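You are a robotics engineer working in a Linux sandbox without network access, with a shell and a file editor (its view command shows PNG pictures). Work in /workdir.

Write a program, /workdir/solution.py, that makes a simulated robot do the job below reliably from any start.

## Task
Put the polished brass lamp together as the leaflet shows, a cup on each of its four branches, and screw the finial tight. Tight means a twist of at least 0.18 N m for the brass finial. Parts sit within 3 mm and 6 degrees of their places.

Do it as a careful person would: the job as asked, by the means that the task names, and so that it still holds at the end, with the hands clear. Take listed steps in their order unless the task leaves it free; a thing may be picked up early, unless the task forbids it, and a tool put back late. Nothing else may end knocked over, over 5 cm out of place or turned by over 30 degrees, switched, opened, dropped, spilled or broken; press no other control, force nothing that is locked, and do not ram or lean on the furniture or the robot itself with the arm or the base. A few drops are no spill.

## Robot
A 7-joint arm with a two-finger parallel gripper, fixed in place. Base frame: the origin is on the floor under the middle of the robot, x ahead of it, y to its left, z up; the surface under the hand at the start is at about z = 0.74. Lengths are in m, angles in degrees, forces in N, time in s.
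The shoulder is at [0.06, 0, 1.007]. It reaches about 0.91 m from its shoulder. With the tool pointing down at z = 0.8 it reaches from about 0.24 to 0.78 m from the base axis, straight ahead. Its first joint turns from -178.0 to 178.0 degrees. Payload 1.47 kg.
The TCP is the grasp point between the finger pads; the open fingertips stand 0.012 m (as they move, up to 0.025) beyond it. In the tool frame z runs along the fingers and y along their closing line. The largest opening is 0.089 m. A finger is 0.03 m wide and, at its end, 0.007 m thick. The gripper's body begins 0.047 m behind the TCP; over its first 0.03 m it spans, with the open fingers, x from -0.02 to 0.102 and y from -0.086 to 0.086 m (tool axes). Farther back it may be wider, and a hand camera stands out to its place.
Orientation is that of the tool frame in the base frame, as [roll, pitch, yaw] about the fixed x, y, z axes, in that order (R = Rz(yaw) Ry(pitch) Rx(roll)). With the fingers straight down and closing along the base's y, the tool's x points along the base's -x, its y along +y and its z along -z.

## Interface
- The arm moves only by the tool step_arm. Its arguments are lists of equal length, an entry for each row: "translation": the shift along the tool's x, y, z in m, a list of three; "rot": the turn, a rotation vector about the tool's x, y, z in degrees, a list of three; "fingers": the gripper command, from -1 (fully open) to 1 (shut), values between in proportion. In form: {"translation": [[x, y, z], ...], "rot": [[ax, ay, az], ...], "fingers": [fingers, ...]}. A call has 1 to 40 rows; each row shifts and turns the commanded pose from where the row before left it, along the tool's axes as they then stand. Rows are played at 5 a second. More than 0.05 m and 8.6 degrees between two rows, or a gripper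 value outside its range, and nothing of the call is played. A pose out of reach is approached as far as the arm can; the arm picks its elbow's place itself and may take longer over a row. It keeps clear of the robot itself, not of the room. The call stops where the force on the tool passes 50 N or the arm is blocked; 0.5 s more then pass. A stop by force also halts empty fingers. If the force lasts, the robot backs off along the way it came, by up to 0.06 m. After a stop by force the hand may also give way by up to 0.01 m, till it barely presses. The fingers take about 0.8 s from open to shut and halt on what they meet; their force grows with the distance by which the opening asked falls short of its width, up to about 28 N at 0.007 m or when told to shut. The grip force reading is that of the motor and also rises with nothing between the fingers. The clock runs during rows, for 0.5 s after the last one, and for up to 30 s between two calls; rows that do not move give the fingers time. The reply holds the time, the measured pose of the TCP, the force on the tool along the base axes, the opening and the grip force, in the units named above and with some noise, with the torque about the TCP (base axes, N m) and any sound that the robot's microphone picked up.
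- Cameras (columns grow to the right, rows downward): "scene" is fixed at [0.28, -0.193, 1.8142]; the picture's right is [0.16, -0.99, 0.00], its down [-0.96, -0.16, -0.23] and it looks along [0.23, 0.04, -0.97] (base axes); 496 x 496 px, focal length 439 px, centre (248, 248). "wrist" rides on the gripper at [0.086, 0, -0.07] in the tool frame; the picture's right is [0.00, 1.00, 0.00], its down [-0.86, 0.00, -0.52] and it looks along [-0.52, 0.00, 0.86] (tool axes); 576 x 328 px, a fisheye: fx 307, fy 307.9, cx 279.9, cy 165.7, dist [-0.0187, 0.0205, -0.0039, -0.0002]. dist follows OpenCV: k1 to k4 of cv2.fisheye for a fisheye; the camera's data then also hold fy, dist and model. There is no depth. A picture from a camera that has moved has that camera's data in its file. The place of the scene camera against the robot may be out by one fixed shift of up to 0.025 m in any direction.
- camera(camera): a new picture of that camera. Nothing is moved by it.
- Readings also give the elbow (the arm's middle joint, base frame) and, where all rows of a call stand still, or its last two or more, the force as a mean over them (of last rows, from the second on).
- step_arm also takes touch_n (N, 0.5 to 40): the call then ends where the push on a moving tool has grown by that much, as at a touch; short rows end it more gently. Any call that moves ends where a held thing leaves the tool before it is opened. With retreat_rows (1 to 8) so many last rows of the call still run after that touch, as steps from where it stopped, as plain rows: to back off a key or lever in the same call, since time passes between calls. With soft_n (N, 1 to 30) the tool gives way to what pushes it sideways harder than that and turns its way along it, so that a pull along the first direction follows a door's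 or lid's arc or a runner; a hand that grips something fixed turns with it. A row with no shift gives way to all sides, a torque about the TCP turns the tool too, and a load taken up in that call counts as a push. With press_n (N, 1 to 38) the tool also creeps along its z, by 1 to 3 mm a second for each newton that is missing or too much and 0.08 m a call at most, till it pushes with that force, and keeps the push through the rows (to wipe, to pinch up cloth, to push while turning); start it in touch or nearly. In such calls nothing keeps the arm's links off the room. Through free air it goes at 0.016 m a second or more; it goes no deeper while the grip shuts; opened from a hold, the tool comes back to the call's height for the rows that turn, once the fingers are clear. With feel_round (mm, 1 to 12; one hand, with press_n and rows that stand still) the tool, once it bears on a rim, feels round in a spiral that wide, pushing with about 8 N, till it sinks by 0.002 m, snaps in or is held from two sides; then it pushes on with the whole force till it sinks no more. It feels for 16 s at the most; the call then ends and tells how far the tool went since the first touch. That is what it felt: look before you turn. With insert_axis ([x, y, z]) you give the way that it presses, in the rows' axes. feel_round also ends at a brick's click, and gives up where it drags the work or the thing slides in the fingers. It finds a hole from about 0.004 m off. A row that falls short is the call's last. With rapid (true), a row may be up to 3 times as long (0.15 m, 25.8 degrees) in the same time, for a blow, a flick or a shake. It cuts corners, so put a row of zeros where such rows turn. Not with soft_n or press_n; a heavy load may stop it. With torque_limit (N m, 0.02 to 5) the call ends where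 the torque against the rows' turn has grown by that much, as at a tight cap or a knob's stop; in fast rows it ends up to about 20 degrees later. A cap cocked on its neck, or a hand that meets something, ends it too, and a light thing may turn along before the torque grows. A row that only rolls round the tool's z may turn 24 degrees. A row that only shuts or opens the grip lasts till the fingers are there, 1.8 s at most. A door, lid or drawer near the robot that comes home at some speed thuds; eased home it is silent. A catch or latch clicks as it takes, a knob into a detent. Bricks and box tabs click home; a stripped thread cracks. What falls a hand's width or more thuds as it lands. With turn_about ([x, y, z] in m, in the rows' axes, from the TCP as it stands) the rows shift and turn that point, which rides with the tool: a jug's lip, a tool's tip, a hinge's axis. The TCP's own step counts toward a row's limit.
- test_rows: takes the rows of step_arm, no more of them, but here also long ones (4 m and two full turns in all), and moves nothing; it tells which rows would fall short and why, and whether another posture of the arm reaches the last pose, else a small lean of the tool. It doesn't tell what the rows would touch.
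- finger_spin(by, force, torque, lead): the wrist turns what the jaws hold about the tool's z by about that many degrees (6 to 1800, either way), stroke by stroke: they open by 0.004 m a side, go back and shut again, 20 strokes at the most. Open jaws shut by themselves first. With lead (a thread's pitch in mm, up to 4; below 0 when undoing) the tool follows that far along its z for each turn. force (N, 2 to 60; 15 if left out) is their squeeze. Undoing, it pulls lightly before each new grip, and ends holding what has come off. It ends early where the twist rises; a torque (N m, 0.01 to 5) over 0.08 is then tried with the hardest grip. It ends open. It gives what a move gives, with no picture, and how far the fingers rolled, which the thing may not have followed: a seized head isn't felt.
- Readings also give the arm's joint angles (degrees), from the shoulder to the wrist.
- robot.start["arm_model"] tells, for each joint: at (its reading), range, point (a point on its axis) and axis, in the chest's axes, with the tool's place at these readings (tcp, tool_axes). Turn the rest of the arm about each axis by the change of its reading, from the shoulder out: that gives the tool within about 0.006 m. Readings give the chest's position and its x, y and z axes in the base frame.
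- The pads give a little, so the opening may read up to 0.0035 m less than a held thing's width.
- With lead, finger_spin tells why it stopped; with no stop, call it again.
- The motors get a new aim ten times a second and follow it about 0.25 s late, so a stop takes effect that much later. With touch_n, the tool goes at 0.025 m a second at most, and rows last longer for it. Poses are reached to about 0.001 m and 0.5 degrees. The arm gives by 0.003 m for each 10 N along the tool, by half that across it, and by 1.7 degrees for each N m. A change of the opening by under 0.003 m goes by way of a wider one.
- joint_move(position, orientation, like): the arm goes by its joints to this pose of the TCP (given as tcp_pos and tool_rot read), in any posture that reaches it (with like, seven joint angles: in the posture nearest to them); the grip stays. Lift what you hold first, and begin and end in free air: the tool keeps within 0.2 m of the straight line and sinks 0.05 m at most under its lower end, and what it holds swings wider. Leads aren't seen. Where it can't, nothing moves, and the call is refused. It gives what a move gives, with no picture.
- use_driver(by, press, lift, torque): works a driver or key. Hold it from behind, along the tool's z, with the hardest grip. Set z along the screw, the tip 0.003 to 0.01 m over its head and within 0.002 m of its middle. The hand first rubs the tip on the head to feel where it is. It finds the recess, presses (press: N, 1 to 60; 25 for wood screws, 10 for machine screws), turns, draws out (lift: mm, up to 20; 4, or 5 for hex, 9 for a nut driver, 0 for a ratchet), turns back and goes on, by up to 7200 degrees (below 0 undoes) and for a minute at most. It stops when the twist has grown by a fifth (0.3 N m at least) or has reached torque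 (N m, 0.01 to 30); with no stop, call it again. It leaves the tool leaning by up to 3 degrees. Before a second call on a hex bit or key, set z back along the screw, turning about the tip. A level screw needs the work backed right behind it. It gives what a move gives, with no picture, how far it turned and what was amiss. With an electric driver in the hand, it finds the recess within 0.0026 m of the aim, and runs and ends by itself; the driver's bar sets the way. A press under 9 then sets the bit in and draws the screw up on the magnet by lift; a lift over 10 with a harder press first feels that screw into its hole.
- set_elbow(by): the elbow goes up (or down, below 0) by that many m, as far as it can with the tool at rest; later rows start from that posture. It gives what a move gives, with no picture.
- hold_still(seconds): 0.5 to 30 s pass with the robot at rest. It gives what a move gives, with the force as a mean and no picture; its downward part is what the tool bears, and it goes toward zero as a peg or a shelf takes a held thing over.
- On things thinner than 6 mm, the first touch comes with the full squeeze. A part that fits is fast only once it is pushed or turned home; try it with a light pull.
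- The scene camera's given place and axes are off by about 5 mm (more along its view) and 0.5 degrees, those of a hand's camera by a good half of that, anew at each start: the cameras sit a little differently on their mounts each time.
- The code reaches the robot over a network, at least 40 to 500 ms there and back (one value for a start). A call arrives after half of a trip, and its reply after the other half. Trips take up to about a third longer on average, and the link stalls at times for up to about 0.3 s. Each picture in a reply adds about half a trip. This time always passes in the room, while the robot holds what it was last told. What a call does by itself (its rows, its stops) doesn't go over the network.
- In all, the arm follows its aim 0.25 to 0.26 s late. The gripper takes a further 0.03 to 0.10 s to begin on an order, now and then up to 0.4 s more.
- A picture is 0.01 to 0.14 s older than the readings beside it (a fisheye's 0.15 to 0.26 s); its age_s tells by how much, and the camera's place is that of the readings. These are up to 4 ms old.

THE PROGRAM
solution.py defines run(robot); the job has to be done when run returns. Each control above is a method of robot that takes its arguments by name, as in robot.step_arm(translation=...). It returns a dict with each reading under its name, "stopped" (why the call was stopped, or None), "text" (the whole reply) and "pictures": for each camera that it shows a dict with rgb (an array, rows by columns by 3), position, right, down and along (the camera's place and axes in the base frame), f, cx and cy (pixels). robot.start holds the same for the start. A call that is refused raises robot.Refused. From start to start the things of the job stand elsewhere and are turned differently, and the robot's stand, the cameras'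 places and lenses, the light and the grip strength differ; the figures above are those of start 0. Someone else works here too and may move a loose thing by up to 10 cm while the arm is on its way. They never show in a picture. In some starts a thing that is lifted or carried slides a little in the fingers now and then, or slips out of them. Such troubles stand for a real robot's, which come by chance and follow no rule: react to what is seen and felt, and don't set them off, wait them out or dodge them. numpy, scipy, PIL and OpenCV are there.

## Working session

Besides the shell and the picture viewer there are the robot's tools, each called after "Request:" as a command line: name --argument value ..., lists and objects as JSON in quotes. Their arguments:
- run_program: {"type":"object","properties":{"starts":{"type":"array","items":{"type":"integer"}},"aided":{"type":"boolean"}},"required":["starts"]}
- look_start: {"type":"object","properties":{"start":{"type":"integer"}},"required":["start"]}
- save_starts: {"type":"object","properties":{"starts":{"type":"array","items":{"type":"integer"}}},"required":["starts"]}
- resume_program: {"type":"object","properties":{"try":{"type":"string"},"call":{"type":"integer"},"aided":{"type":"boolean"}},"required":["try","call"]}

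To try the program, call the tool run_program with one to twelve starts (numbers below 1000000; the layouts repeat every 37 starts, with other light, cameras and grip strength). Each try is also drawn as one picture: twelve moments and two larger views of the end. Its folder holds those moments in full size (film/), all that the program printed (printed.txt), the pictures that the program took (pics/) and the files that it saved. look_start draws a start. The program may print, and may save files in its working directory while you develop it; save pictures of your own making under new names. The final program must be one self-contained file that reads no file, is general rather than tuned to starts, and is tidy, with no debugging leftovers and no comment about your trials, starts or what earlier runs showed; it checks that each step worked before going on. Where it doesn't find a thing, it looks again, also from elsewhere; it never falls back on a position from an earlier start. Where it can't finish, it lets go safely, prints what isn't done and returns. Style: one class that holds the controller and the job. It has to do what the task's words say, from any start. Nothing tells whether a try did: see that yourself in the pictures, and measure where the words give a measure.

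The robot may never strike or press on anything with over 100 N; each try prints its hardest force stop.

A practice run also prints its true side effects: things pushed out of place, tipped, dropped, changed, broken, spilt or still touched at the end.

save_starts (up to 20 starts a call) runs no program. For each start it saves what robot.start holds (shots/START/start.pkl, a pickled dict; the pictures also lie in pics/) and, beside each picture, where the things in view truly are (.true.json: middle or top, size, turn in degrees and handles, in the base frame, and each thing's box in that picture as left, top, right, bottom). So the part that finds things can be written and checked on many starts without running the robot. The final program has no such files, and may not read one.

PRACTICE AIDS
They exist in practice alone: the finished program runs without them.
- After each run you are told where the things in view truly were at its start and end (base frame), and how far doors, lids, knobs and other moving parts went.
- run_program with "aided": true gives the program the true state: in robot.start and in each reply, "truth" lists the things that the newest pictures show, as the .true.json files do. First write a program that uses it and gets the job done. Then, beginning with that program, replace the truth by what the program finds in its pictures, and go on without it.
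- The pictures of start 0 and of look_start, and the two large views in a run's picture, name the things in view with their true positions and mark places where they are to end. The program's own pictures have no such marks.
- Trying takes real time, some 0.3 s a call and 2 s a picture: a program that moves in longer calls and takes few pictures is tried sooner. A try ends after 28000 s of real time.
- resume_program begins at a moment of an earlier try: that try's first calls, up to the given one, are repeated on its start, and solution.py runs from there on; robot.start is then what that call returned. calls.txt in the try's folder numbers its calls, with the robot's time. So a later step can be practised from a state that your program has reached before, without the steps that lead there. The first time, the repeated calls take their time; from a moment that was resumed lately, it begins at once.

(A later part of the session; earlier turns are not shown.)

```bash
cd /workdir; ls w w/src; wc -l w/src/*; cat w/build.sh; cat /tmp/f1 /tmp/f2 | tail -80; ps aux | grep feas | head
```

```text
w:
a.png
b.png
br0.py
branch.npy
build.sh
calib.pkl
calib.py
calib2.py
debug.py
dev.py
feas.py
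fing.py
m0.png
m1.png
models0.py
mont.py
p1.py
p2.py
p3.py
p4.py
prof.json
prof_new.json
rect.py
src
t1.py
t2.py
t3.py
tab.py
tab2.py
xlib.py

w/src:
a_geometry.py
b_shapes.py
c_parts.py
d_vision.py
e_search.py
f_arm.py
g_plan.py
h_job.py
   85 w/src/a_geometry.py
   53 w/src/b_shapes.py
   78 w/src/c_parts.py
  204 w/src/d_vision.py
  159 w/src/e_search.py
  130 w/src/f_arm.py
  194 w/src/g_plan.py
  437 w/src/h_job.py
 1340 total
#!/bin/bash
cd /workdir; cat w/src/[a-h]_*.py > solution.py; [ "$1" = final ] || cat w/debug.py >> solution.py; python -c "import ast;ast.parse(open('solution.py').read())" && wc -l solution.py
0 22s vase stem r0.37 g42 t10/10 c1.7; branch ring r0.58 g57 t10/10 c1.5; branch r0.74 g7 t10/14 c0.8; branch r0.81 g7 t20/16 c0.7;
2 22s vase stem r0.36 g42 t10/10 c1.6; branch r0.64 g21 t10/86 c2.3; branch r0.68 g7 t10/14 c0.8; branch r0.82 g21 t11/10 c1.0; cup r0.75 g46 t10/10 c0.3; FAIL cup
4 29s vase stem r0.47 g42 t0/0 c1.6; branch r0.79 g7 t10/6 c0.8; [branch r0.82 4->4 g21 t20 c1.4] FAIL small dish cup r0.83 g46 t20/20 c0.6;
6 28s vase stem r0.46 g42 t0/0 c1.5; branch r0.74 g21 t10/100 c2.6; branch r0.65 g21 t11/10 c0.9;
8 23s vase stem r0.62 g42 t0/0 c1.5; branch r0.57 g21 t11/10 c1.0; cup r0.80 g46 t20/20 c0.6;
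10 43s vase stem r0.60 g42 t10/10 c1.9; collar r0.66 g56 t0/0 c1.7; large dish r0.63 g26 t10/10 c1.6; beaded stem r0.52 g32 t10/10 c1.1; branch ring r0.78 g57 t20/20 c2.5; branch r0.70 g12 t28/68 c3.1; branch r0.85 g21 t10/100 c3.6; branch r0.77 g7 t10/14 c1.1; slim stem r0.44 g24 t10/10 c0.9; small dish r0.54 g26 t10/10 c0.7; cup r0.71 g46 t20/20 c0.6; cup r0.73 g46 t20/20 c0.7;
12 22s vase stem r0.44 g42 t0/0 c1.6; cup r0.80 g46 t20/20 c0.6; cup r0.87 g46 t28/28 c1.4;
14 25s vase stem r0.40 g42 t10/10 c1.6; FAIL branch branch r0.81 g7 t20/16 c0.7; cup r0.76 g46 t10/10 c0.5;
16 26s vase stem r0.38 g42 t10/10 c1.6; branch r0.58 g7 t10/6 c0.8; FAIL branch cup r0.82 g46 t20/20 c0.7; cup r0.85 g46 t28/28 c1.0;
1 20s branch r0.57 g21 t10/110 c3.3; branch r0.62 g7 t10/14 c0.8;
3 25s vase stem r0.34 g42 t10/10 c1.6; branch r0.42 g12 t28/68 c3.4; branch r0.68 g7 t10/14 c0.9; small dish r0.37 g26 t10/10 c1.5; FAIL cup
5 20s vase stem r0.34 g42 t10/10 c1.6;
7 24s vase stem r0.52 g42 t0/0 c1.5; branch r0.86 g21 t35/55 c3.2; [branch r0.80 4->4 g7 t20 c0.8] small dish r0.42 g26 t10/10 c1.3;
9 21s vase stem r0.37 g42 t10/10 c1.4; branch r0.59 g21 t11/10 c0.9; cup r0.78 g46 t10/10 c0.4;
11 21s branch r0.79 g7 t10/5 c0.5; [branch r0.79 4->4 g7 t20 c1.1] cup r0.78 g46 t10/10 c0.6; cup r0.85 g46 t28/28 c1.1;
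13 22s vase stem r0.42 g42 t0/0 c1.5; branch r0.45 g7 t10/9 c0.5; branch r0.62 g21 t20/20 c1.4;
15 29s beaded stem r0.55 g32 t10/10 c1.0; branch r0.70 g21 t11/10 c0.9; branch r0.79 g21 t11/10 c0.9; branch r0.82 g7 t20/16 c0.7; slim stem r0.66 g24 t10/10 c0.8;
17 24s branch ring r0.78 g57 t10/10 c1.5; branch r0.53 g21 t10/100 c2.9;
19 24s vase stem r0.39 g42 t10/10 c1.6; slim stem r0.53 g24 t20/20 c1.1;
agent     3129  0.0  0.0   4320  2600 ?        S    20:12   0:00 grep feas
```

```bash
cd /workdir; cat w/src/h_job.py
```

```text
# ---------------------------------------------------------------- the job

class LampJob:
    """The robot's controller and the job. A step that did not work raises RuntimeError."""

    def __init__(self, robot):
        self.robot = robot
        self.arm = make_arm(robot.start)
        self.fingers = -1.0
        self.grey = None
        self.mount = np.zeros(7)
        self.lamp, self.loose, self.fixtures, self.failed = [], [], [], []
        self.outline = None
        self.held = None
        self.read(robot.start)

    # ------------------------------------------------------------ moving

    def read(self, reply):
        self.tool = pose(Rotation.from_euler('xyz', reply['tool_rot'], degrees=True).as_matrix(), reply['tcp_pos'])
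        self.width, self.force, self.joints = reply['grip_width'], np.array(reply['contact_force']), reply['joint angles']
        return reply

    def play(self, steps, **options):
        """Play rows given as poses relative to the tool. Tells why they were stopped."""
        reply = self.robot.step_arm(translation=[s[:3, 3].tolist() for s in steps], rot=[rotation_vector(s).tolist() for s in steps],
                                    fingers=[self.fingers] * len(steps), **options)
        return self.read(reply)['stopped'] or ''

    def move(self, poses, **options):
        """Take the tool through poses. False if a touch (touch_n) ended the move early."""
        end = poses[-1]
        while poses:
            path = [self.tool]
            for T in poses:
                path += straight(path[-1], T, 0.048, 8.4)
            played, poses = path[:41], path[41:]
            stop = self.play([inverse(a) @ b for a, b in zip(played, played[1:])], **options)
            if 'as much as was asked' in stop:
                return False
            if 'left the tool' in stop and self.holding():
                poses = path[1 + np.argmin([np.dot(apart(self.tool, T), (200, 1)) for T in played[:-1]]):]
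            elif stop:
                raise RuntimeError(stop)
        if np.greater(apart(self.tool, end), (0.02, 5)).any():
            raise RuntimeError('the arm fell short of its aim')
        return True

    def trim(self, aim):
        """Take out what is left of the arm's error at a pose."""
        for _ in range(3):
            if np.less(apart(self.tool, aim), (0.3 * MM, 0.3)).all():
                break
            self.move([aim])

    def grip(self, width):
        self.fingers = float(np.clip(1 - 2 * width / OPEN, -1, 1))
        self.play([pose()])

    def holding(self):
        return self.held is not None and self.width > 2 * MM

    def world(self, skip=None):
        return make_world(self.arm, without(self.lamp + self.loose, [skip]), self.fixtures, self.failed)

    def climb(self):
        """Rise to the level at which the hand and its load are above everything."""
        points = laden(self.held.hold) if self.held else hand_corners(hand_boxes(0, self.width))
        self.move(rise(self.tool, points, self.world().level))
        if abs(self.joints[2]) > 20:
            self.read(self.robot.set_elbow(by=0.2))

    def travel(self, way_in):
        self.climb()
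        self.move(swing(self.tool, way_in[0]) + way_in[1:])

    # ------------------------------------------------------------ seeing

    def picture(self):
        time.sleep(0.3)
        return self.robot.camera(camera='wrist')['pictures']['wrist'], placed(finger_mesh(self.width), self.tool)

    def view(self, picture, fingers):
        view = make_view(picture, self.grey, fingers)
        set_mount(view, self.mount)
        return view

    def look(self):
        return self.view(*self.picture())

    def tour(self, stations):
        """Views from a row of poses high over the table."""
        self.fingers, shots = -1.0, []
        for station in stations:
            self.move(swing(self.tool, within_reach(station)))
            shots.append(self.picture())
        if self.grey is None:
            self.grey = table_colour([picture for picture, _ in shots])
        return [self.view(*shot) for shot in shots]

    def table_views(self, azimuths):
        """Views of the near part of the table on the way out and of the far part on the way back."""
        azimuths = sorted(azimuths, reverse=bool(polar(self.tool)[0] > np.mean(azimuths)))
        return self.tour([from_polar(a, 0.46, 0.083, 0, 0, 0) for a in azimuths]
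                         + [from_polar(a, 0.52, 0.07, 0, -38, 0) for a in azimuths[::-1]])

    def lamp_views(self):
        """Views from all round the top of the lamp."""
        azimuth, radius = polar(self.lamp[0].pose)[:2]
        height = self.world().level + 0.02 - SHOULDER[2]
        spins = sorted((-135, -45, 45, 135), reverse=bool(polar(self.tool)[5] > 0))
        return self.tour([from_polar(azimuth, radius, height, 0, 0, spin) for spin in spins])

    def bodies(self, skip):
        """Faces of the lamp's parts and of the held one, which may hide others."""
        parts = without(self.lamp + ([self.held] if self.held else []), skip)
        return [apply(part.pose, part.kind.mesh.faces) for part in parts]

    def track(self, parts, views, slack, reaches=(9, 5, 3, 2)):
        """Refit some parts of the lamp as one body. Tells how well and with how much edge the views bear them out."""
        mesh, others = joined([placed(part.kind.mesh, part.pose) for part in parts]), self.bodies(parts)
        T = fit(mesh, pose(), views, slack, reaches, others, pivot=parts[0].pose[:3, 3])
        for part in parts:
            part.pose = T @ part.pose
        return agreement(mesh, T, views, others)

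    def track_crown(self, views):
        """Refit the ring, which may turn on the rod, with what it carries."""
        crown = [part for part in self.lamp if part.name in ('branch ring', 'branch', 'cup')]
        slack = (0.7, 0.7, 0.01, 0.01, 0.01, 5)
        if crown and self.track(crown, views, slack)[0] < 0.35:
            mesh, others = joined([placed(part.kind.mesh, part.pose) for part in crown]), self.bodies(crown)
            T = max((turn(Z, a, crown[0].pose[:3, 3]) for a in range(0, 360, 3)),
                    key=lambda T: agreement(mesh, T, views[:3], others)[0])
            for part in crown:
                part.pose = T @ part.pose
            self.track(crown, views, slack)

    def find_lamp(self, views):
        """Refit the lamp where it was or where a wide disc of brass is seen, whichever fits best."""
        results, poses = [], [part.pose for part in self.lamp]
        for place in (poses[0][:3, 3], *large_discs(views)):
            for part, T in zip(self.lamp, poses):
                part.pose = shift(place - poses[0][:3, 3]) @ T
            close = best_views(views, place + 0.05 * Z)
            quality = self.track(self.lamp, close, (10, 10, 0.01, 0.01, 0.01, 0.01), (12, 8, 5, 3, 2))[0]
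            results.append((quality, [part.pose for part in self.lamp]))
        quality, poses = max(results, key=lambda r: r[0])
        for part, T in zip(self.lamp, poses):
            part.pose = T
        if quality < 0.25:
            raise RuntimeError('the lamp is not to be seen')

    def calibrate(self, views):
        """Find how the camera sits on its mount, from views of the bare foot and its rod."""
        for reach in (12, 8, 5, 3, 2, 2):
            self.mount = calibrate(self.mount, [(self.lamp[0], views)], reach)
        for view in views:
            set_mount(view, self.mount)

    def survey(self, wide=False):
        """Find the lamp, the rack, the leaflet and every loose part."""
        views = self.table_views(range(-65, 105, 21) if wide else range(-52, 79, 26))
        leaflet = find_leaflet(views)
        for view in views:
            cover(view, leaflet, 4)
        self.fixtures = [cloud(leaflet, 0.012), cloud(ROBOT_BASE, 0.02)]
        self.lamp = self.lamp or [Record(name='foot', kind=KINDS['foot'], pose=shift(Z * TABLE))]
        self.find_lamp(views)
        if not self.mount.any():
            self.calibrate(views + self.lamp_views())
        elif len(self.lamp) > 1:
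            self.inspect()
        self.fixtures.append(cloud(find_rack(views), 4 * MM))
        for view in views:
            cover(view, joined([placed(part.kind.mesh, part.pose) for part in self.lamp]), 3)
        wanted = self.missing()
        self.loose = name_parts(list(find_parts(views, sorted(set(wanted)))), wanted)
        if self.outline is None and len(self.loose) > 3:
            self.outline = ConvexHull([part.pose[:2, 3] for part in self.loose]).equations

    def sight(self, part, reaches):
        """Refit a loose part in a new picture."""
        view, others = self.look(), self.bodies([])
        part.pose = settle(part.kind, part.pose, [view], others, lean(part.pose) > 1, reaches)
        if agreement(part.kind.mesh, part.pose, [view], others)[0] < 0.3:
            raise RuntimeError(f'the {part.name} is not where it was seen')

    def find_in_hand(self, view):
        """Refit the held part, which may have slid or turned between the pads."""
        part, hold = self.held, self.held.hold
        mesh, others, T = part.kind.mesh, self.bodies([part]), self.tool @ hold.pose
        slack = (2, 0.5, 3, 1.5, 4, 1.5) if part.kind.round else (1.5, 0.5, 2, 3, 3, 3)
        best = (-1, T)
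        for angle, drop in itertools.product((0, -12, 12), (0, 5 * MM, 10 * MM)):
            guess = shift(-Z * drop) @ turn(self.tool[:3, 1], angle, apply(T, hold.grip.contact)) @ T
            guess = fit(mesh, guess, [view], slack, (9, 5, 3, 2), others, self.tool[:3, :3], hold.grip.contact)
            best = max(best, (agreement(mesh, guess, [view], others)[0], guess), key=lambda b: b[0])
            if best[0] > 0.5:
                break
        if best[0] < 0.25 or abs(self.width - hold.grip.width) > 6 * MM:
            raise RuntimeError(f'the {part.name} is not in the fingers as it was')
        part.pose, hold.pose = best[1], inverse(self.tool) @ best[1]

    def sight_work(self, goal):
        """Refit the held part and the place that it is to go to, in one picture."""
        view = self.look()
        self.find_in_hand(view)
        if goal.travel:
            quality, length = self.track(self.lamp, [view], (3, 3, 0.01, 0.01, 0.01, 0.01))
            if quality < 0.22 and length > 200:
                raise RuntimeError('the lamp is not where it was seen')
            if goal.base is not self.lamp[0]:
                self.track_crown([view])
            if goal.base.name == 'branch':
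                self.track([goal.base], [view], (0.3, 0.3, 0.3, 0.5, 0.7, 1.5), (4, 3, 2))

    def seated(self, part, views):
        """Whether the views show a part of the lamp in its place."""
        quality, _ = self.track([part], views, (0.7, 0.7, 3, 2, 2, 0.05 if part.kind.round and part.name != 'branch ring' else 3))
        aim = part.goal.base.pose @ part.goal.offset
        distance, angle = apart(aim, part.pose)
        return quality > 0.28 and distance < 2.8 * MM and (lean(inverse(aim) @ part.pose) if part.kind.round else angle) < 5

    def inspect(self):
        """Look the lamp over, and strike off the parts that are not in their places."""
        views = self.lamp_views()
        self.track(self.lamp, views, (3, 3, 0.01, 0.01, 0.01, 0.01))
        self.track_crown(views)
        doubtful = [part for part in self.lamp[1:] if part.name in ('branch', 'cup') or part is self.lamp[-1]]
        gone = [part for part in doubtful if not self.seated(part, views)]
        self.lamp = without(self.lamp, gone + [part for part in self.lamp[1:] if any(part.goal.base is g for g in gone)])
        return not gone

    # ------------------------------------------------------------ handling

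    def pick(self, part, grasp):
        """Take a part by a planned grasp and lift it."""
        hold = grasp.hold
        self.fingers = float(1 - 2 * (hold.grip.width + PLAY) / OPEN)
        self.travel(grasp.way_in)
        self.sight(part, (12, 8, 5, 3, 2))
        self.failed.append(grasp.tool)
        aim = part.pose @ inverse(hold.pose)
        if np.greater(apart(aim, grasp.tool), (0.008, 12)).any():
            raise RuntimeError(f'the {part.name} has moved')
        short = aim @ shift(-Z * 3 * MM)
        if not self.move(way_out(aim, hold)[-2::-1] + [short], touch_n=5):
            raise RuntimeError(f'the hand met something on its way to the {part.name}')
        self.sight(part, (6, 4, 3, 2))
        aim = part.pose @ inverse(hold.pose)
        self.trim(aim @ shift(-Z * 2 * MM))
        self.move([aim], touch_n=5)
        self.grip(0)
        in_tool = inverse(self.tool) @ part.pose
        hold.pose = shift(-Y * apply(in_tool, hold.grip.contact)) @ in_tool
        if abs(self.width - hold.grip.width) > 4.5 * MM:
            raise RuntimeError(f'the fingers did not close on the {part.name}')
        self.held, self.loose = part, without(self.loose, [part])
        part.hold, part.goal, part.origin = hold, None, part.pose
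        self.move(straight(self.tool, shift(Z * 0.024) @ self.tool, 0.01))
        self.climb()
        self.find_in_hand(self.look())
        self.failed.pop()

    def height_over(self, goal):
        """How far the held part is above its goal."""
        return self.tool[2, 3] - tool_at(self.held.hold, goal, 0)[2, 3]

    def engage(self, goal):
        """Bring the held part's hole or peg onto its mate, feeling for it where it does not go straight in."""
        hold = self.held.hold
        for _ in range(3):
            self.sight_work(goal)
            self.move(straight(self.tool, tool_at(hold, goal, goal.travel + 4 * MM), 0.015))
            self.sight_work(goal)
            self.trim(tool_at(hold, goal, goal.travel + 4 * MM))
            self.move(straight(self.tool, shift(-Z * 11 * MM) @ self.tool, 3 * MM), touch_n=3)
            if self.height_over(goal) > goal.travel - 4 * MM:
                self.play([pose()] * 3, press_n=4, feel_round=3, insert_axis=(-self.tool[2, :3]).tolist())
            if self.height_over(goal) < goal.travel - 4 * MM:
                return
            self.move([tool_at(hold, goal, goal.travel + 0.015)])
        raise RuntimeError(f'the {self.held.name} does not go on')

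    def lower(self, goal, height, touch):
        """Slide the held part down to a height over its goal, giving way to side forces, or until it bears."""
        line, stalls = self.tool[:2, 3], 0
        while (above := self.height_over(goal)) > height + 0.7 * MM and stalls < 2:
            side = self.force[:2]
            if norm(side) > 1.5:
                line = self.tool[:2, 3] + np.clip(side * 0.2 * MM, -MM, MM)
            aim = tool_at(self.held.hold, goal, max(height, above - 0.03) if above > 0.012 else height)
            aim[:2, 3] = line
            if above > 0.012:
                aim[2, 3] = max(aim[2, 3], self.tool[2, 3] - above + 0.008)
            free = self.move(straight(self.tool, aim, 0.01 if above > 0.012 else 2.5 * MM), touch_n=touch)
            if not free and self.height_over(goal) < 3 * MM:
                break
            stalls += self.height_over(goal) > above - MM

    def pivot(self, goal):
        """Swing the hand about the pads while the rod holds the part upright, so that the rod passes the palm."""
        hold = self.held.hold
        contact, axis = apply(self.tool @ hold.pose, hold.grip.contact), self.tool[:3, 1]
        angle = SLIDING_PITCH - pitch(hold)
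        beyond = angle + np.sign(angle) * (0.5 + np.degrees(1.8 * MM / hold.kind.height))
        angles = [*np.linspace(0, beyond, int(abs(beyond) / 4) + 2)[1:], angle]
        self.move([turn(axis, a, contact) @ self.tool for a in angles])
        self.held.hold = pitched(hold, SLIDING_PITCH)
        self.held.hold.pose = inverse(self.tool) @ shift((contact - apply(goal.base.pose, hold.grip.contact)) * Z) @ goal.base.pose
        self.held.hold.pose[:3, :3] = pitched(hold, SLIDING_PITCH).pose[:3, :3]
        self.find_in_hand(self.look())

    def tighten(self):
        """Screw the finial down until it takes the twist."""
        for _ in range(4):
            reply = self.read(self.robot.finger_spin(by=1800, force=20, torque=0.3, lead=1.25))
            print(reply['text'][:400])
            if 'twist' in reply['text']:
                return
        raise RuntimeError('the finial does not get tight')

    def let_go(self):
        """Open the fingers and draw the hand back."""
        part, self.held = self.held, None
        part.pose = self.tool @ part.hold.pose
        self.grip(part.hold.grip.width + PLAY)
        self.move(straight(self.tool, self.tool @ shift(-Z * 0.04), 0.02))
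        return part

    def place(self, placing):
        """Bring the held part to the goal of a planned placing and leave it there."""
        part, goal = self.held, placing.goal
        self.travel(placing.way_in)
        if not goal.travel:
            self.sight_work(goal)
            self.trim(tool_at(part.hold, goal, 0.012))
            self.lower(goal, -0.01, 2 + part.kind.weight)
            self.loose.append(self.let_go())
            return
        part.goal = goal
        self.engage(goal)
        try:
            if placing.last is not part.hold:
                self.lower(goal, max(pivot_height(part.hold, goal), 0), 12)
                self.pivot(goal)
            self.lower(goal, -5 * MM, 4 + part.kind.weight)
            if part.name == 'finial':
                self.tighten()
        finally:
            self.lamp.append(self.let_go())
        part.pose[:3, 3] = (goal.base.pose @ goal.offset)[:3, 3]
        if not self.seated(part, [self.look()]):
            raise RuntimeError(f'the {part.name} is not seen in its place')

    def put_down(self):
        """Leave the held part on the table, upright if the hand allows it."""
        part, world = self.held, self.world()
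        for goals in [table_goals(world, self.outline, rest) for rest in part.kind.rests]:
            if placing := plan_placing(world, part.hold, goals):
                return self.place(placing)
        goal = make_goal(Record(pose=part.origin), pose())
        self.place(Record(goal=goal, way_in=rise(tool_at(part.hold, goal, 0.03), laden(part.hold), world.level)[::-1]))

    # ------------------------------------------------------------ the steps

    def missing(self):
        names = list(STEPS)
        for part in self.lamp[1:]:
            names.remove(part.name)
        return names

    def mount_part(self, name):
        """Put a part of this name on the lamp, or else bring one to where that can be done."""
        parts = sorted((p for p in self.loose if p.name == name), key=lambda p: (lean(p.pose) < 45, norm(p.pose[:2, 3])))
        if not parts:
            raise RuntimeError(f'no {name} is to be seen')
        for part in parts:
            world = self.world(skip=part)
            rests = [rest for rest in part.kind.rests if lean(rest) < lean(part.pose) + 25]
            for rest in (None, *rests):
                goals = lamp_goals(self.lamp, name) if rest is None else table_goals(world, self.outline, rest)
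                if grasp := plan_transfer(world, part, goals):
                    self.pick(part, grasp)
                    placing = plan_placing(world, part.hold, goals)
                    return self.place(placing) if placing else self.put_down()
        raise RuntimeError(f'there is no way to take the {name}')

    def clear_hand(self):
        """Get the hand empty and above everything."""
        if self.holding():
            self.climb()
            self.put_down()
        elif self.held:
            part, self.held = self.held, None
            if part.goal:
                part.pose = part.goal.base.pose @ part.goal.offset
                self.lamp.append(part)
        if self.tool[2, 3] < 1.04:
            if self.fingers > 0.99:
                self.grip(self.width + PLAY)
            self.move(straight(self.tool, self.tool @ shift(-Z * 0.03), 0.02))
        self.climb()

    def run(self):
        self.move(straight(self.tool, within_reach(shift(Z * max(1.13 - self.tool[2, 3], 0)) @ self.tool)))
        azimuth = float(np.clip(polar(self.tool)[0], -52, 78))
        home = from_polar(azimuth, 0.46, 0.123, 0, 0, 0)
        self.read(self.robot.joint_move(position=home[:3, 3].tolist(), orientation=[180, 0, azimuth],
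                                        like=postures(self.arm, [home])[1][0].tolist()))
        troubles, known = 0, False
        for _ in range(60):
            try:
                if not known:
                    if self.lamp:
                        self.clear_hand()
                    self.survey(wide=troubles % 2 == 0 and troubles > 0)
                    known = True
                elif missing := self.missing():
                    self.mount_part(missing[0])
                    troubles *= len(self.missing()) == len(missing)
                else:
                    self.climb()
                    if known := self.inspect():
                        break
            except (RuntimeError, self.robot.Refused) as trouble:
                print('Trouble:', trouble)
                troubles, known = troubles + 1, False
                if troubles > 5:
                    break
        self.clear_hand()
        print('Not done: ' + ', '.join(self.missing()) if self.missing() else 'The lamp is assembled.')


def run(robot):
    LampJob(robot).run()
```

```bash
cd /workdir; cat w/src/a_geometry.py w/src/b_shapes.py w/src/c_parts.py
```

```text
"""Assemble the brass lamp: find the parts with the hand camera, stack them on the rod,
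plug in the branches, screw the finial tight and set a cup on each branch.

Poses are 4 x 4 matrices in the base frame, lengths are in m (shape tables: mm), angles in degrees.
"""
import itertools
import time
from types import SimpleNamespace as Record

import cv2
import numpy as np
from scipy import ndimage
from scipy.optimize import linear_sum_assignment
from scipy.spatial import ConvexHull, cKDTree
from scipy.spatial.transform import Rotation

MM = 0.001
X, Y, Z = np.eye(3)


# ---------------------------------------------------------------- geometry

def norm(v):
    return np.sqrt(dot(v, v))


def unit(v):
    return v / np.maximum(norm(v), 1e-12)[..., None]


def dot(a, b):
    return np.einsum('...i,...i->...', a, b)


def wrap(angle):
    return (angle + 180) % 360 - 180


def heading(v):
    return np.degrees(np.arctan2(v[1], v[0]))


def pose(rotation=np.eye(3), place=(0, 0, 0)):
    T = np.eye(4)
    T[:3, :3], T[:3, 3] = rotation, place
    return T


def shift(by):
    return pose(place=by)


def turn(axis, angle=1.0, about=(0, 0, 0)):
    """Rotation by the vector axis * angle about a point."""
    R = cv2.Rodrigues(np.radians(np.asarray(axis, float) * angle))[0]
    return pose(R, about - R @ about)


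def inverse(T):
    return pose(T[:3, :3].T, -T[:3, :3].T @ T[:3, 3])


def apply(T, points):
    return np.asarray(points) @ T[:3, :3].T + T[:3, 3]


def rotation_vector(R):
    return Rotation.from_matrix(R[:3, :3]).as_rotvec(degrees=True)


def apart(A, B):
    """Distance and angle between two poses."""
    cosine = (np.sum(A[:3, :3] * B[:3, :3]) - 1) / 2
    return norm(A[:3, 3] - B[:3, 3]), np.degrees(np.arccos(np.clip(cosine, -1, 1)))


def lean(T):
    """Angle between a pose's z axis and the vertical."""
    return np.degrees(np.arccos(np.clip(T[2, 2], -1, 1)))


def without(things, gone):
    return [thing for thing in things if all(thing is not g for g in gone)]


# ---------------------------------------------------------------- shapes

def loft(loops):
    """Closed surface through a row of loops (mm): its triangles, and its edges as
    rows of start, end and the normals of the two faces that meet there."""
    v = np.asarray(loops, float) * MM
    v = np.concatenate([0 * v[:1] + v[0].mean(0), v, 0 * v[:1] + v[-1].mean(0)])
    w = np.roll(v, -1, 1)
    n = unit(np.cross(w[1:] - v[:-1], v[1:] - w[:-1]))
    faces = np.concatenate([np.stack([v[:-1], w[:-1], w[1:]], 2), np.stack([v[:-1], w[1:], v[1:]], 2)])
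    edges = np.concatenate([np.stack([v[1:-1], w[1:-1], n[:-1], n[1:]], 2),
                            np.stack([v[:-1], v[1:], n, np.roll(n, 1, 1)], 2)])
    return Record(faces=faces.reshape(-1, 3, 3), edges=edges.reshape(-1, 4, 3))


def lathe(profile, sides=32):
    """Body of revolution about z from (radius, height) pairs."""
    a = np.arange(sides) * 2 * np.pi / sides
    grow = 1 + (np.pi / sides) ** 2 / 3
    return loft([np.c_[r * grow * np.cos(a), r * grow * np.sin(a), z + 0 * a] for r, z in profile])


def box(x, y, z):
    return loft([[(x[0], y[0], h), (x[1], y[0], h), (x[1], y[1], h), (x[0], y[1], h)] for h in z])


def band(stations, half):
    """Flat bar in the x-z plane from rows of x, z of its upper and x, z of its lower edge."""
    return loft([[(c, -half, d), (c, half, d), (a, half, b), (a, -half, b)] for a, b, c, d in stations])


def placed(mesh, T):
    edges = mesh.edges @ T[:3, :3].T
    edges[:, :2] += T[:3, 3]
    return Record(faces=apply(T, mesh.faces), edges=edges)


def joined(meshes):
    return Record(faces=np.concatenate([m.faces for m in meshes]), edges=np.concatenate([m.edges for m in meshes]))


def cloud(mesh, spacing):
    """Points spread over a mesh's surface."""
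    sides = mesh.faces[:, 1:] - mesh.faces[:, :1]
    area = norm(np.cross(sides[:, 0], sides[:, 1])) / 2
    rng = np.random.default_rng(0)
    which = rng.choice(len(area), int(6 * area.sum() / spacing ** 2) + 1, p=area / area.sum())
    uv = rng.random((len(which), 2))
    uv = np.where(uv.sum(1, keepdims=True) > 1, 1 - uv, uv)
    points = np.r_[mesh.edges[:, 0], mesh.faces[which, 0] + np.einsum('nk,nki->ni', uv, sides[which])]
    return points[np.unique(np.round(points / spacing), axis=0, return_index=True)[1]]


# ---------------------------------------------------------------- the things of the job

def make_kind(mesh, rests, grips=(), round=True, rises=(0,)):
    """A kind of part. Rests are the ways it lies still, rises the heights over the table at which it may do so."""
    corners = mesh.edges[:, 0]
    middle = (corners.min(0) + corners.max(0)) / 2
    rests = [R @ shift(-middle) for R in rests]
    rests = [shift(-Z * apply(R, corners)[:, 2].min()) @ R for R in rests]
    return Record(mesh=mesh, points=cloud(mesh, 1.5 * MM), shell=cloud(mesh, 3.5 * MM), middle=middle, rests=rests,
                  radius=max(norm(apply(R, corners)[:, :2]).max() for R in rests), height=corners[:, 2].max(),
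                  weight=8.3e4 * np.linalg.det(mesh.faces).sum() / 6, grips=grips, round=round, rises=rises)


def make_grip(width, contact, depth, closing=Y, cost=0):
    """Where the pads meet a part, how wide it is there and how far the fingertips go past that point (mm)."""
    return Record(width=width * MM, contact=np.multiply(contact, MM), depth=depth * MM, closing=closing, cost=cost)


def turned_part(profile, width, contact, depth, lying=(), bore=4.7, sides=32, marks=()):
    """A round part with a bore, gripped across a width at the height of contact."""
    radius, top = profile[-1]
    hole = [(bore, top), (bore, top - 8)] if radius > 10 else []
    mesh = joined([lathe([(bore, 8), (bore, 0), *profile, *hole], sides), *marks])
    return make_kind(mesh, [turn(Y, a) for a in (0, *lying, 180)], [make_grip(width, contact * Z, depth)])


def branch_part():
    """A branch: the origin is where its peg leaves the shoulder, and x points to the cup's pin."""
    arm = band([(-3, 5.1, 7.6, 5.1), (-2.4, 9.1, 8.9, 5.8), (5.7, 16, 13.3, 9.4), (13, 20.5, 17.3, 11.5),
                (21.9, 22.3, 21.9, 12.3), (30.9, 20.8, 26.9, 11.7), (38.4, 15.7, 31.3, 8.8), (43.1, 8.4, 34.6, 3.5),
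                (46.4, 2.5, 39.1, -3.9), (52.1, -2.1, 46.9, -10.5), (58.2, -4.4, 56.2, -14.1),
                (64.5, -4.8, 65.8, -14.6), (70, -3.6, 74.5, -12.5), (72.6, -1.8, 80.6, -8.7),
                (73, -0.7, 82.8, -4.5), (73.1, 0.7, 82.8, 0.7)], 3.24)
    knob = placed(lathe([(7.15, -3.24), (7.15, 3.24)], 20), shift(np.array([26.9, 0, 27]) * MM) @ turn(X, 90))
    peg = loft([[(-w, -w, z), (w, -w, z), (w, w, z), (-w, w, z)] for w, z in [(2.4, -18.1), (3.5, -16.4), (3.5, 0.5)]])
    plate = lathe([(5.7, 0), (10, 4.9), (10.5, 5.9), (2.9, 6.1), (2.9, 13.5), (1.2, 17)], 20)
    mesh = joined([arm, knob, peg, box((-4.7, 8.1), (-4.65, 4.65), (0, 5.4)), placed(plate, shift(CUP_SEAT * [1, 0, 0]))])
    rests = [turn(Y, 4.2), turn(Y, -3.5) @ turn(X, 90.7), turn(Y, -3.5) @ turn(X, -90.7)]
    grips = [make_grip(6.5, (26, 0, 19), 11), make_grip(21, (77.9, 0, 5.5), 5, X, 0.5),
             make_grip(11.5, (39, 0, 5), 4, turn(Y, -37)[:3, 0], 1), make_grip(22.5, (25, 0, 23), 4, Z, 1),
             make_grip(10.5, (9.5, 0, 12.7), 4, turn(Y, -130)[:3, 0], 1.5)]
    return make_kind(mesh, rests, grips, round=False, rises=(0, 0.008, 0.016, 0.028))


TABLE = 0.74
FOOT_TOP, ROD_TOP = 34 * MM, 245 * MM
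SOCKET, PEG, PIN = 18.5 * MM, 18.1 * MM, 11 * MM
CUP_SEAT = np.array([77.9, 0, 6]) * MM
KINDS = {
    'foot': make_kind(lathe([(74.3, 0), (74.8, 6.6), (71.4, 9.3), (65.2, 12.5), (44.3, 18.5), (37.3, 24.3), (21.5, 29.2),
                         (19, 34.2), (3.8, 34), (3.8, 243), (3, 245)], 64), [pose()]),
    'vase stem': turned_part([(16.9, 0), (17.2, 4), (11.6, 7.4), (20.2, 16.6), (21.2, 21.7), (19.9, 27.9), (11, 40.5),
                              (15.1, 46)], 42.5, 21.7, 14, lying=(78, 103)),
    'collar': turned_part([(19.9, 0), (27.7, 4.3), (28, 11.9), (15.7, 16)], 56, 8, 7, lying=(88,)),
    'large dish': turned_part([(31, 0), (55.1, 6.6), (66.3, 15.2), (60.5, 16.5), (58, 12), (54, 9), (45, 7), (13.4, 4.9),
                               (11.7, 22.9), (12.6, 26)], 26, 19, 7.5, sides=64),
    'beaded stem': turned_part([(11.9, 0), (16.2, 7.9), (15.9, 11), (10.2, 19.3), (16.2, 27.8), (15.9, 31.3), (12.1, 38)],
                               32.5, 29, 12, lying=(90,)),
    'branch ring': turned_part([(23.1, 0), (28.8, 2.9), (27.1, 10.4), (28.8, 15.6), (27, 20)], 57, 10, 8.5, lying=(90,),
                               marks=[placed(box((14.8, 22.2), (-3.7, 3.7), (19, 20.05)), turn(Z, a)) for a in range(0, 360, 90)]),
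    'branch': branch_part(),
    'slim stem': turned_part([(11.8, 0), (12.1, 3.8), (8.9, 6.3), (8.7, 23.6), (11.3, 26.9), (12.1, 30)],
                             24, 28.5, 7.5, lying=(90,)),
    'small dish': turned_part([(19.7, 0), (32.3, 6.1), (39, 12.7), (40, 15.7), (36.2, 15.7), (34, 10), (30, 6.5), (13.3, 5),
                               (11.7, 17.3), (12.6, 20)], 25.5, 15, 7, sides=48),
    'finial': turned_part([(13.6, 0), (14, 15.3), (8.4, 19.2), (15.4, 26.7), (16.1, 32.8), (13.6, 39.8), (4.2, 52), (1.8, 60)],
                          32, 31, 14, lying=(86,), bore=4),
    'cup': turned_part([(8.9, 0), (11.1, 1.7), (7.1, 8), (7.7, 12.3), (18, 17.7), (20.2, 21.6), (22.6, 28.2), (23.1, 29),
                        (20.4, 29), (16, 21), (8, 19)], 46, 28.5, 15, lying=(65.6,), bore=3.5),
}
RACK_SOCKETS = np.array([(-31.5, y, 32) for y in (-69, -23, 23, 69)]) * MM
RACK = joined([box((-65, 65), (-95, 95), (0, 10)), box((-43, -20), (-95, 95), (9, 32)), box((21, 42), (-95, 95), (9, 17))])
LEAFLET = loft([[(0, y, 0), (139, y, 265), (192, y, 0)] for y in (-211, 211)])
ROBOT_BASE = placed(lathe([(65, 0), (65, 330)]), shift([0.06, 0, TABLE]))
STEPS = ['vase stem', 'collar', 'large dish', 'beaded stem', 'branch ring', *['branch'] * 4,
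         'slim stem', 'small dish', 'finial', *['cup'] * 4]
```

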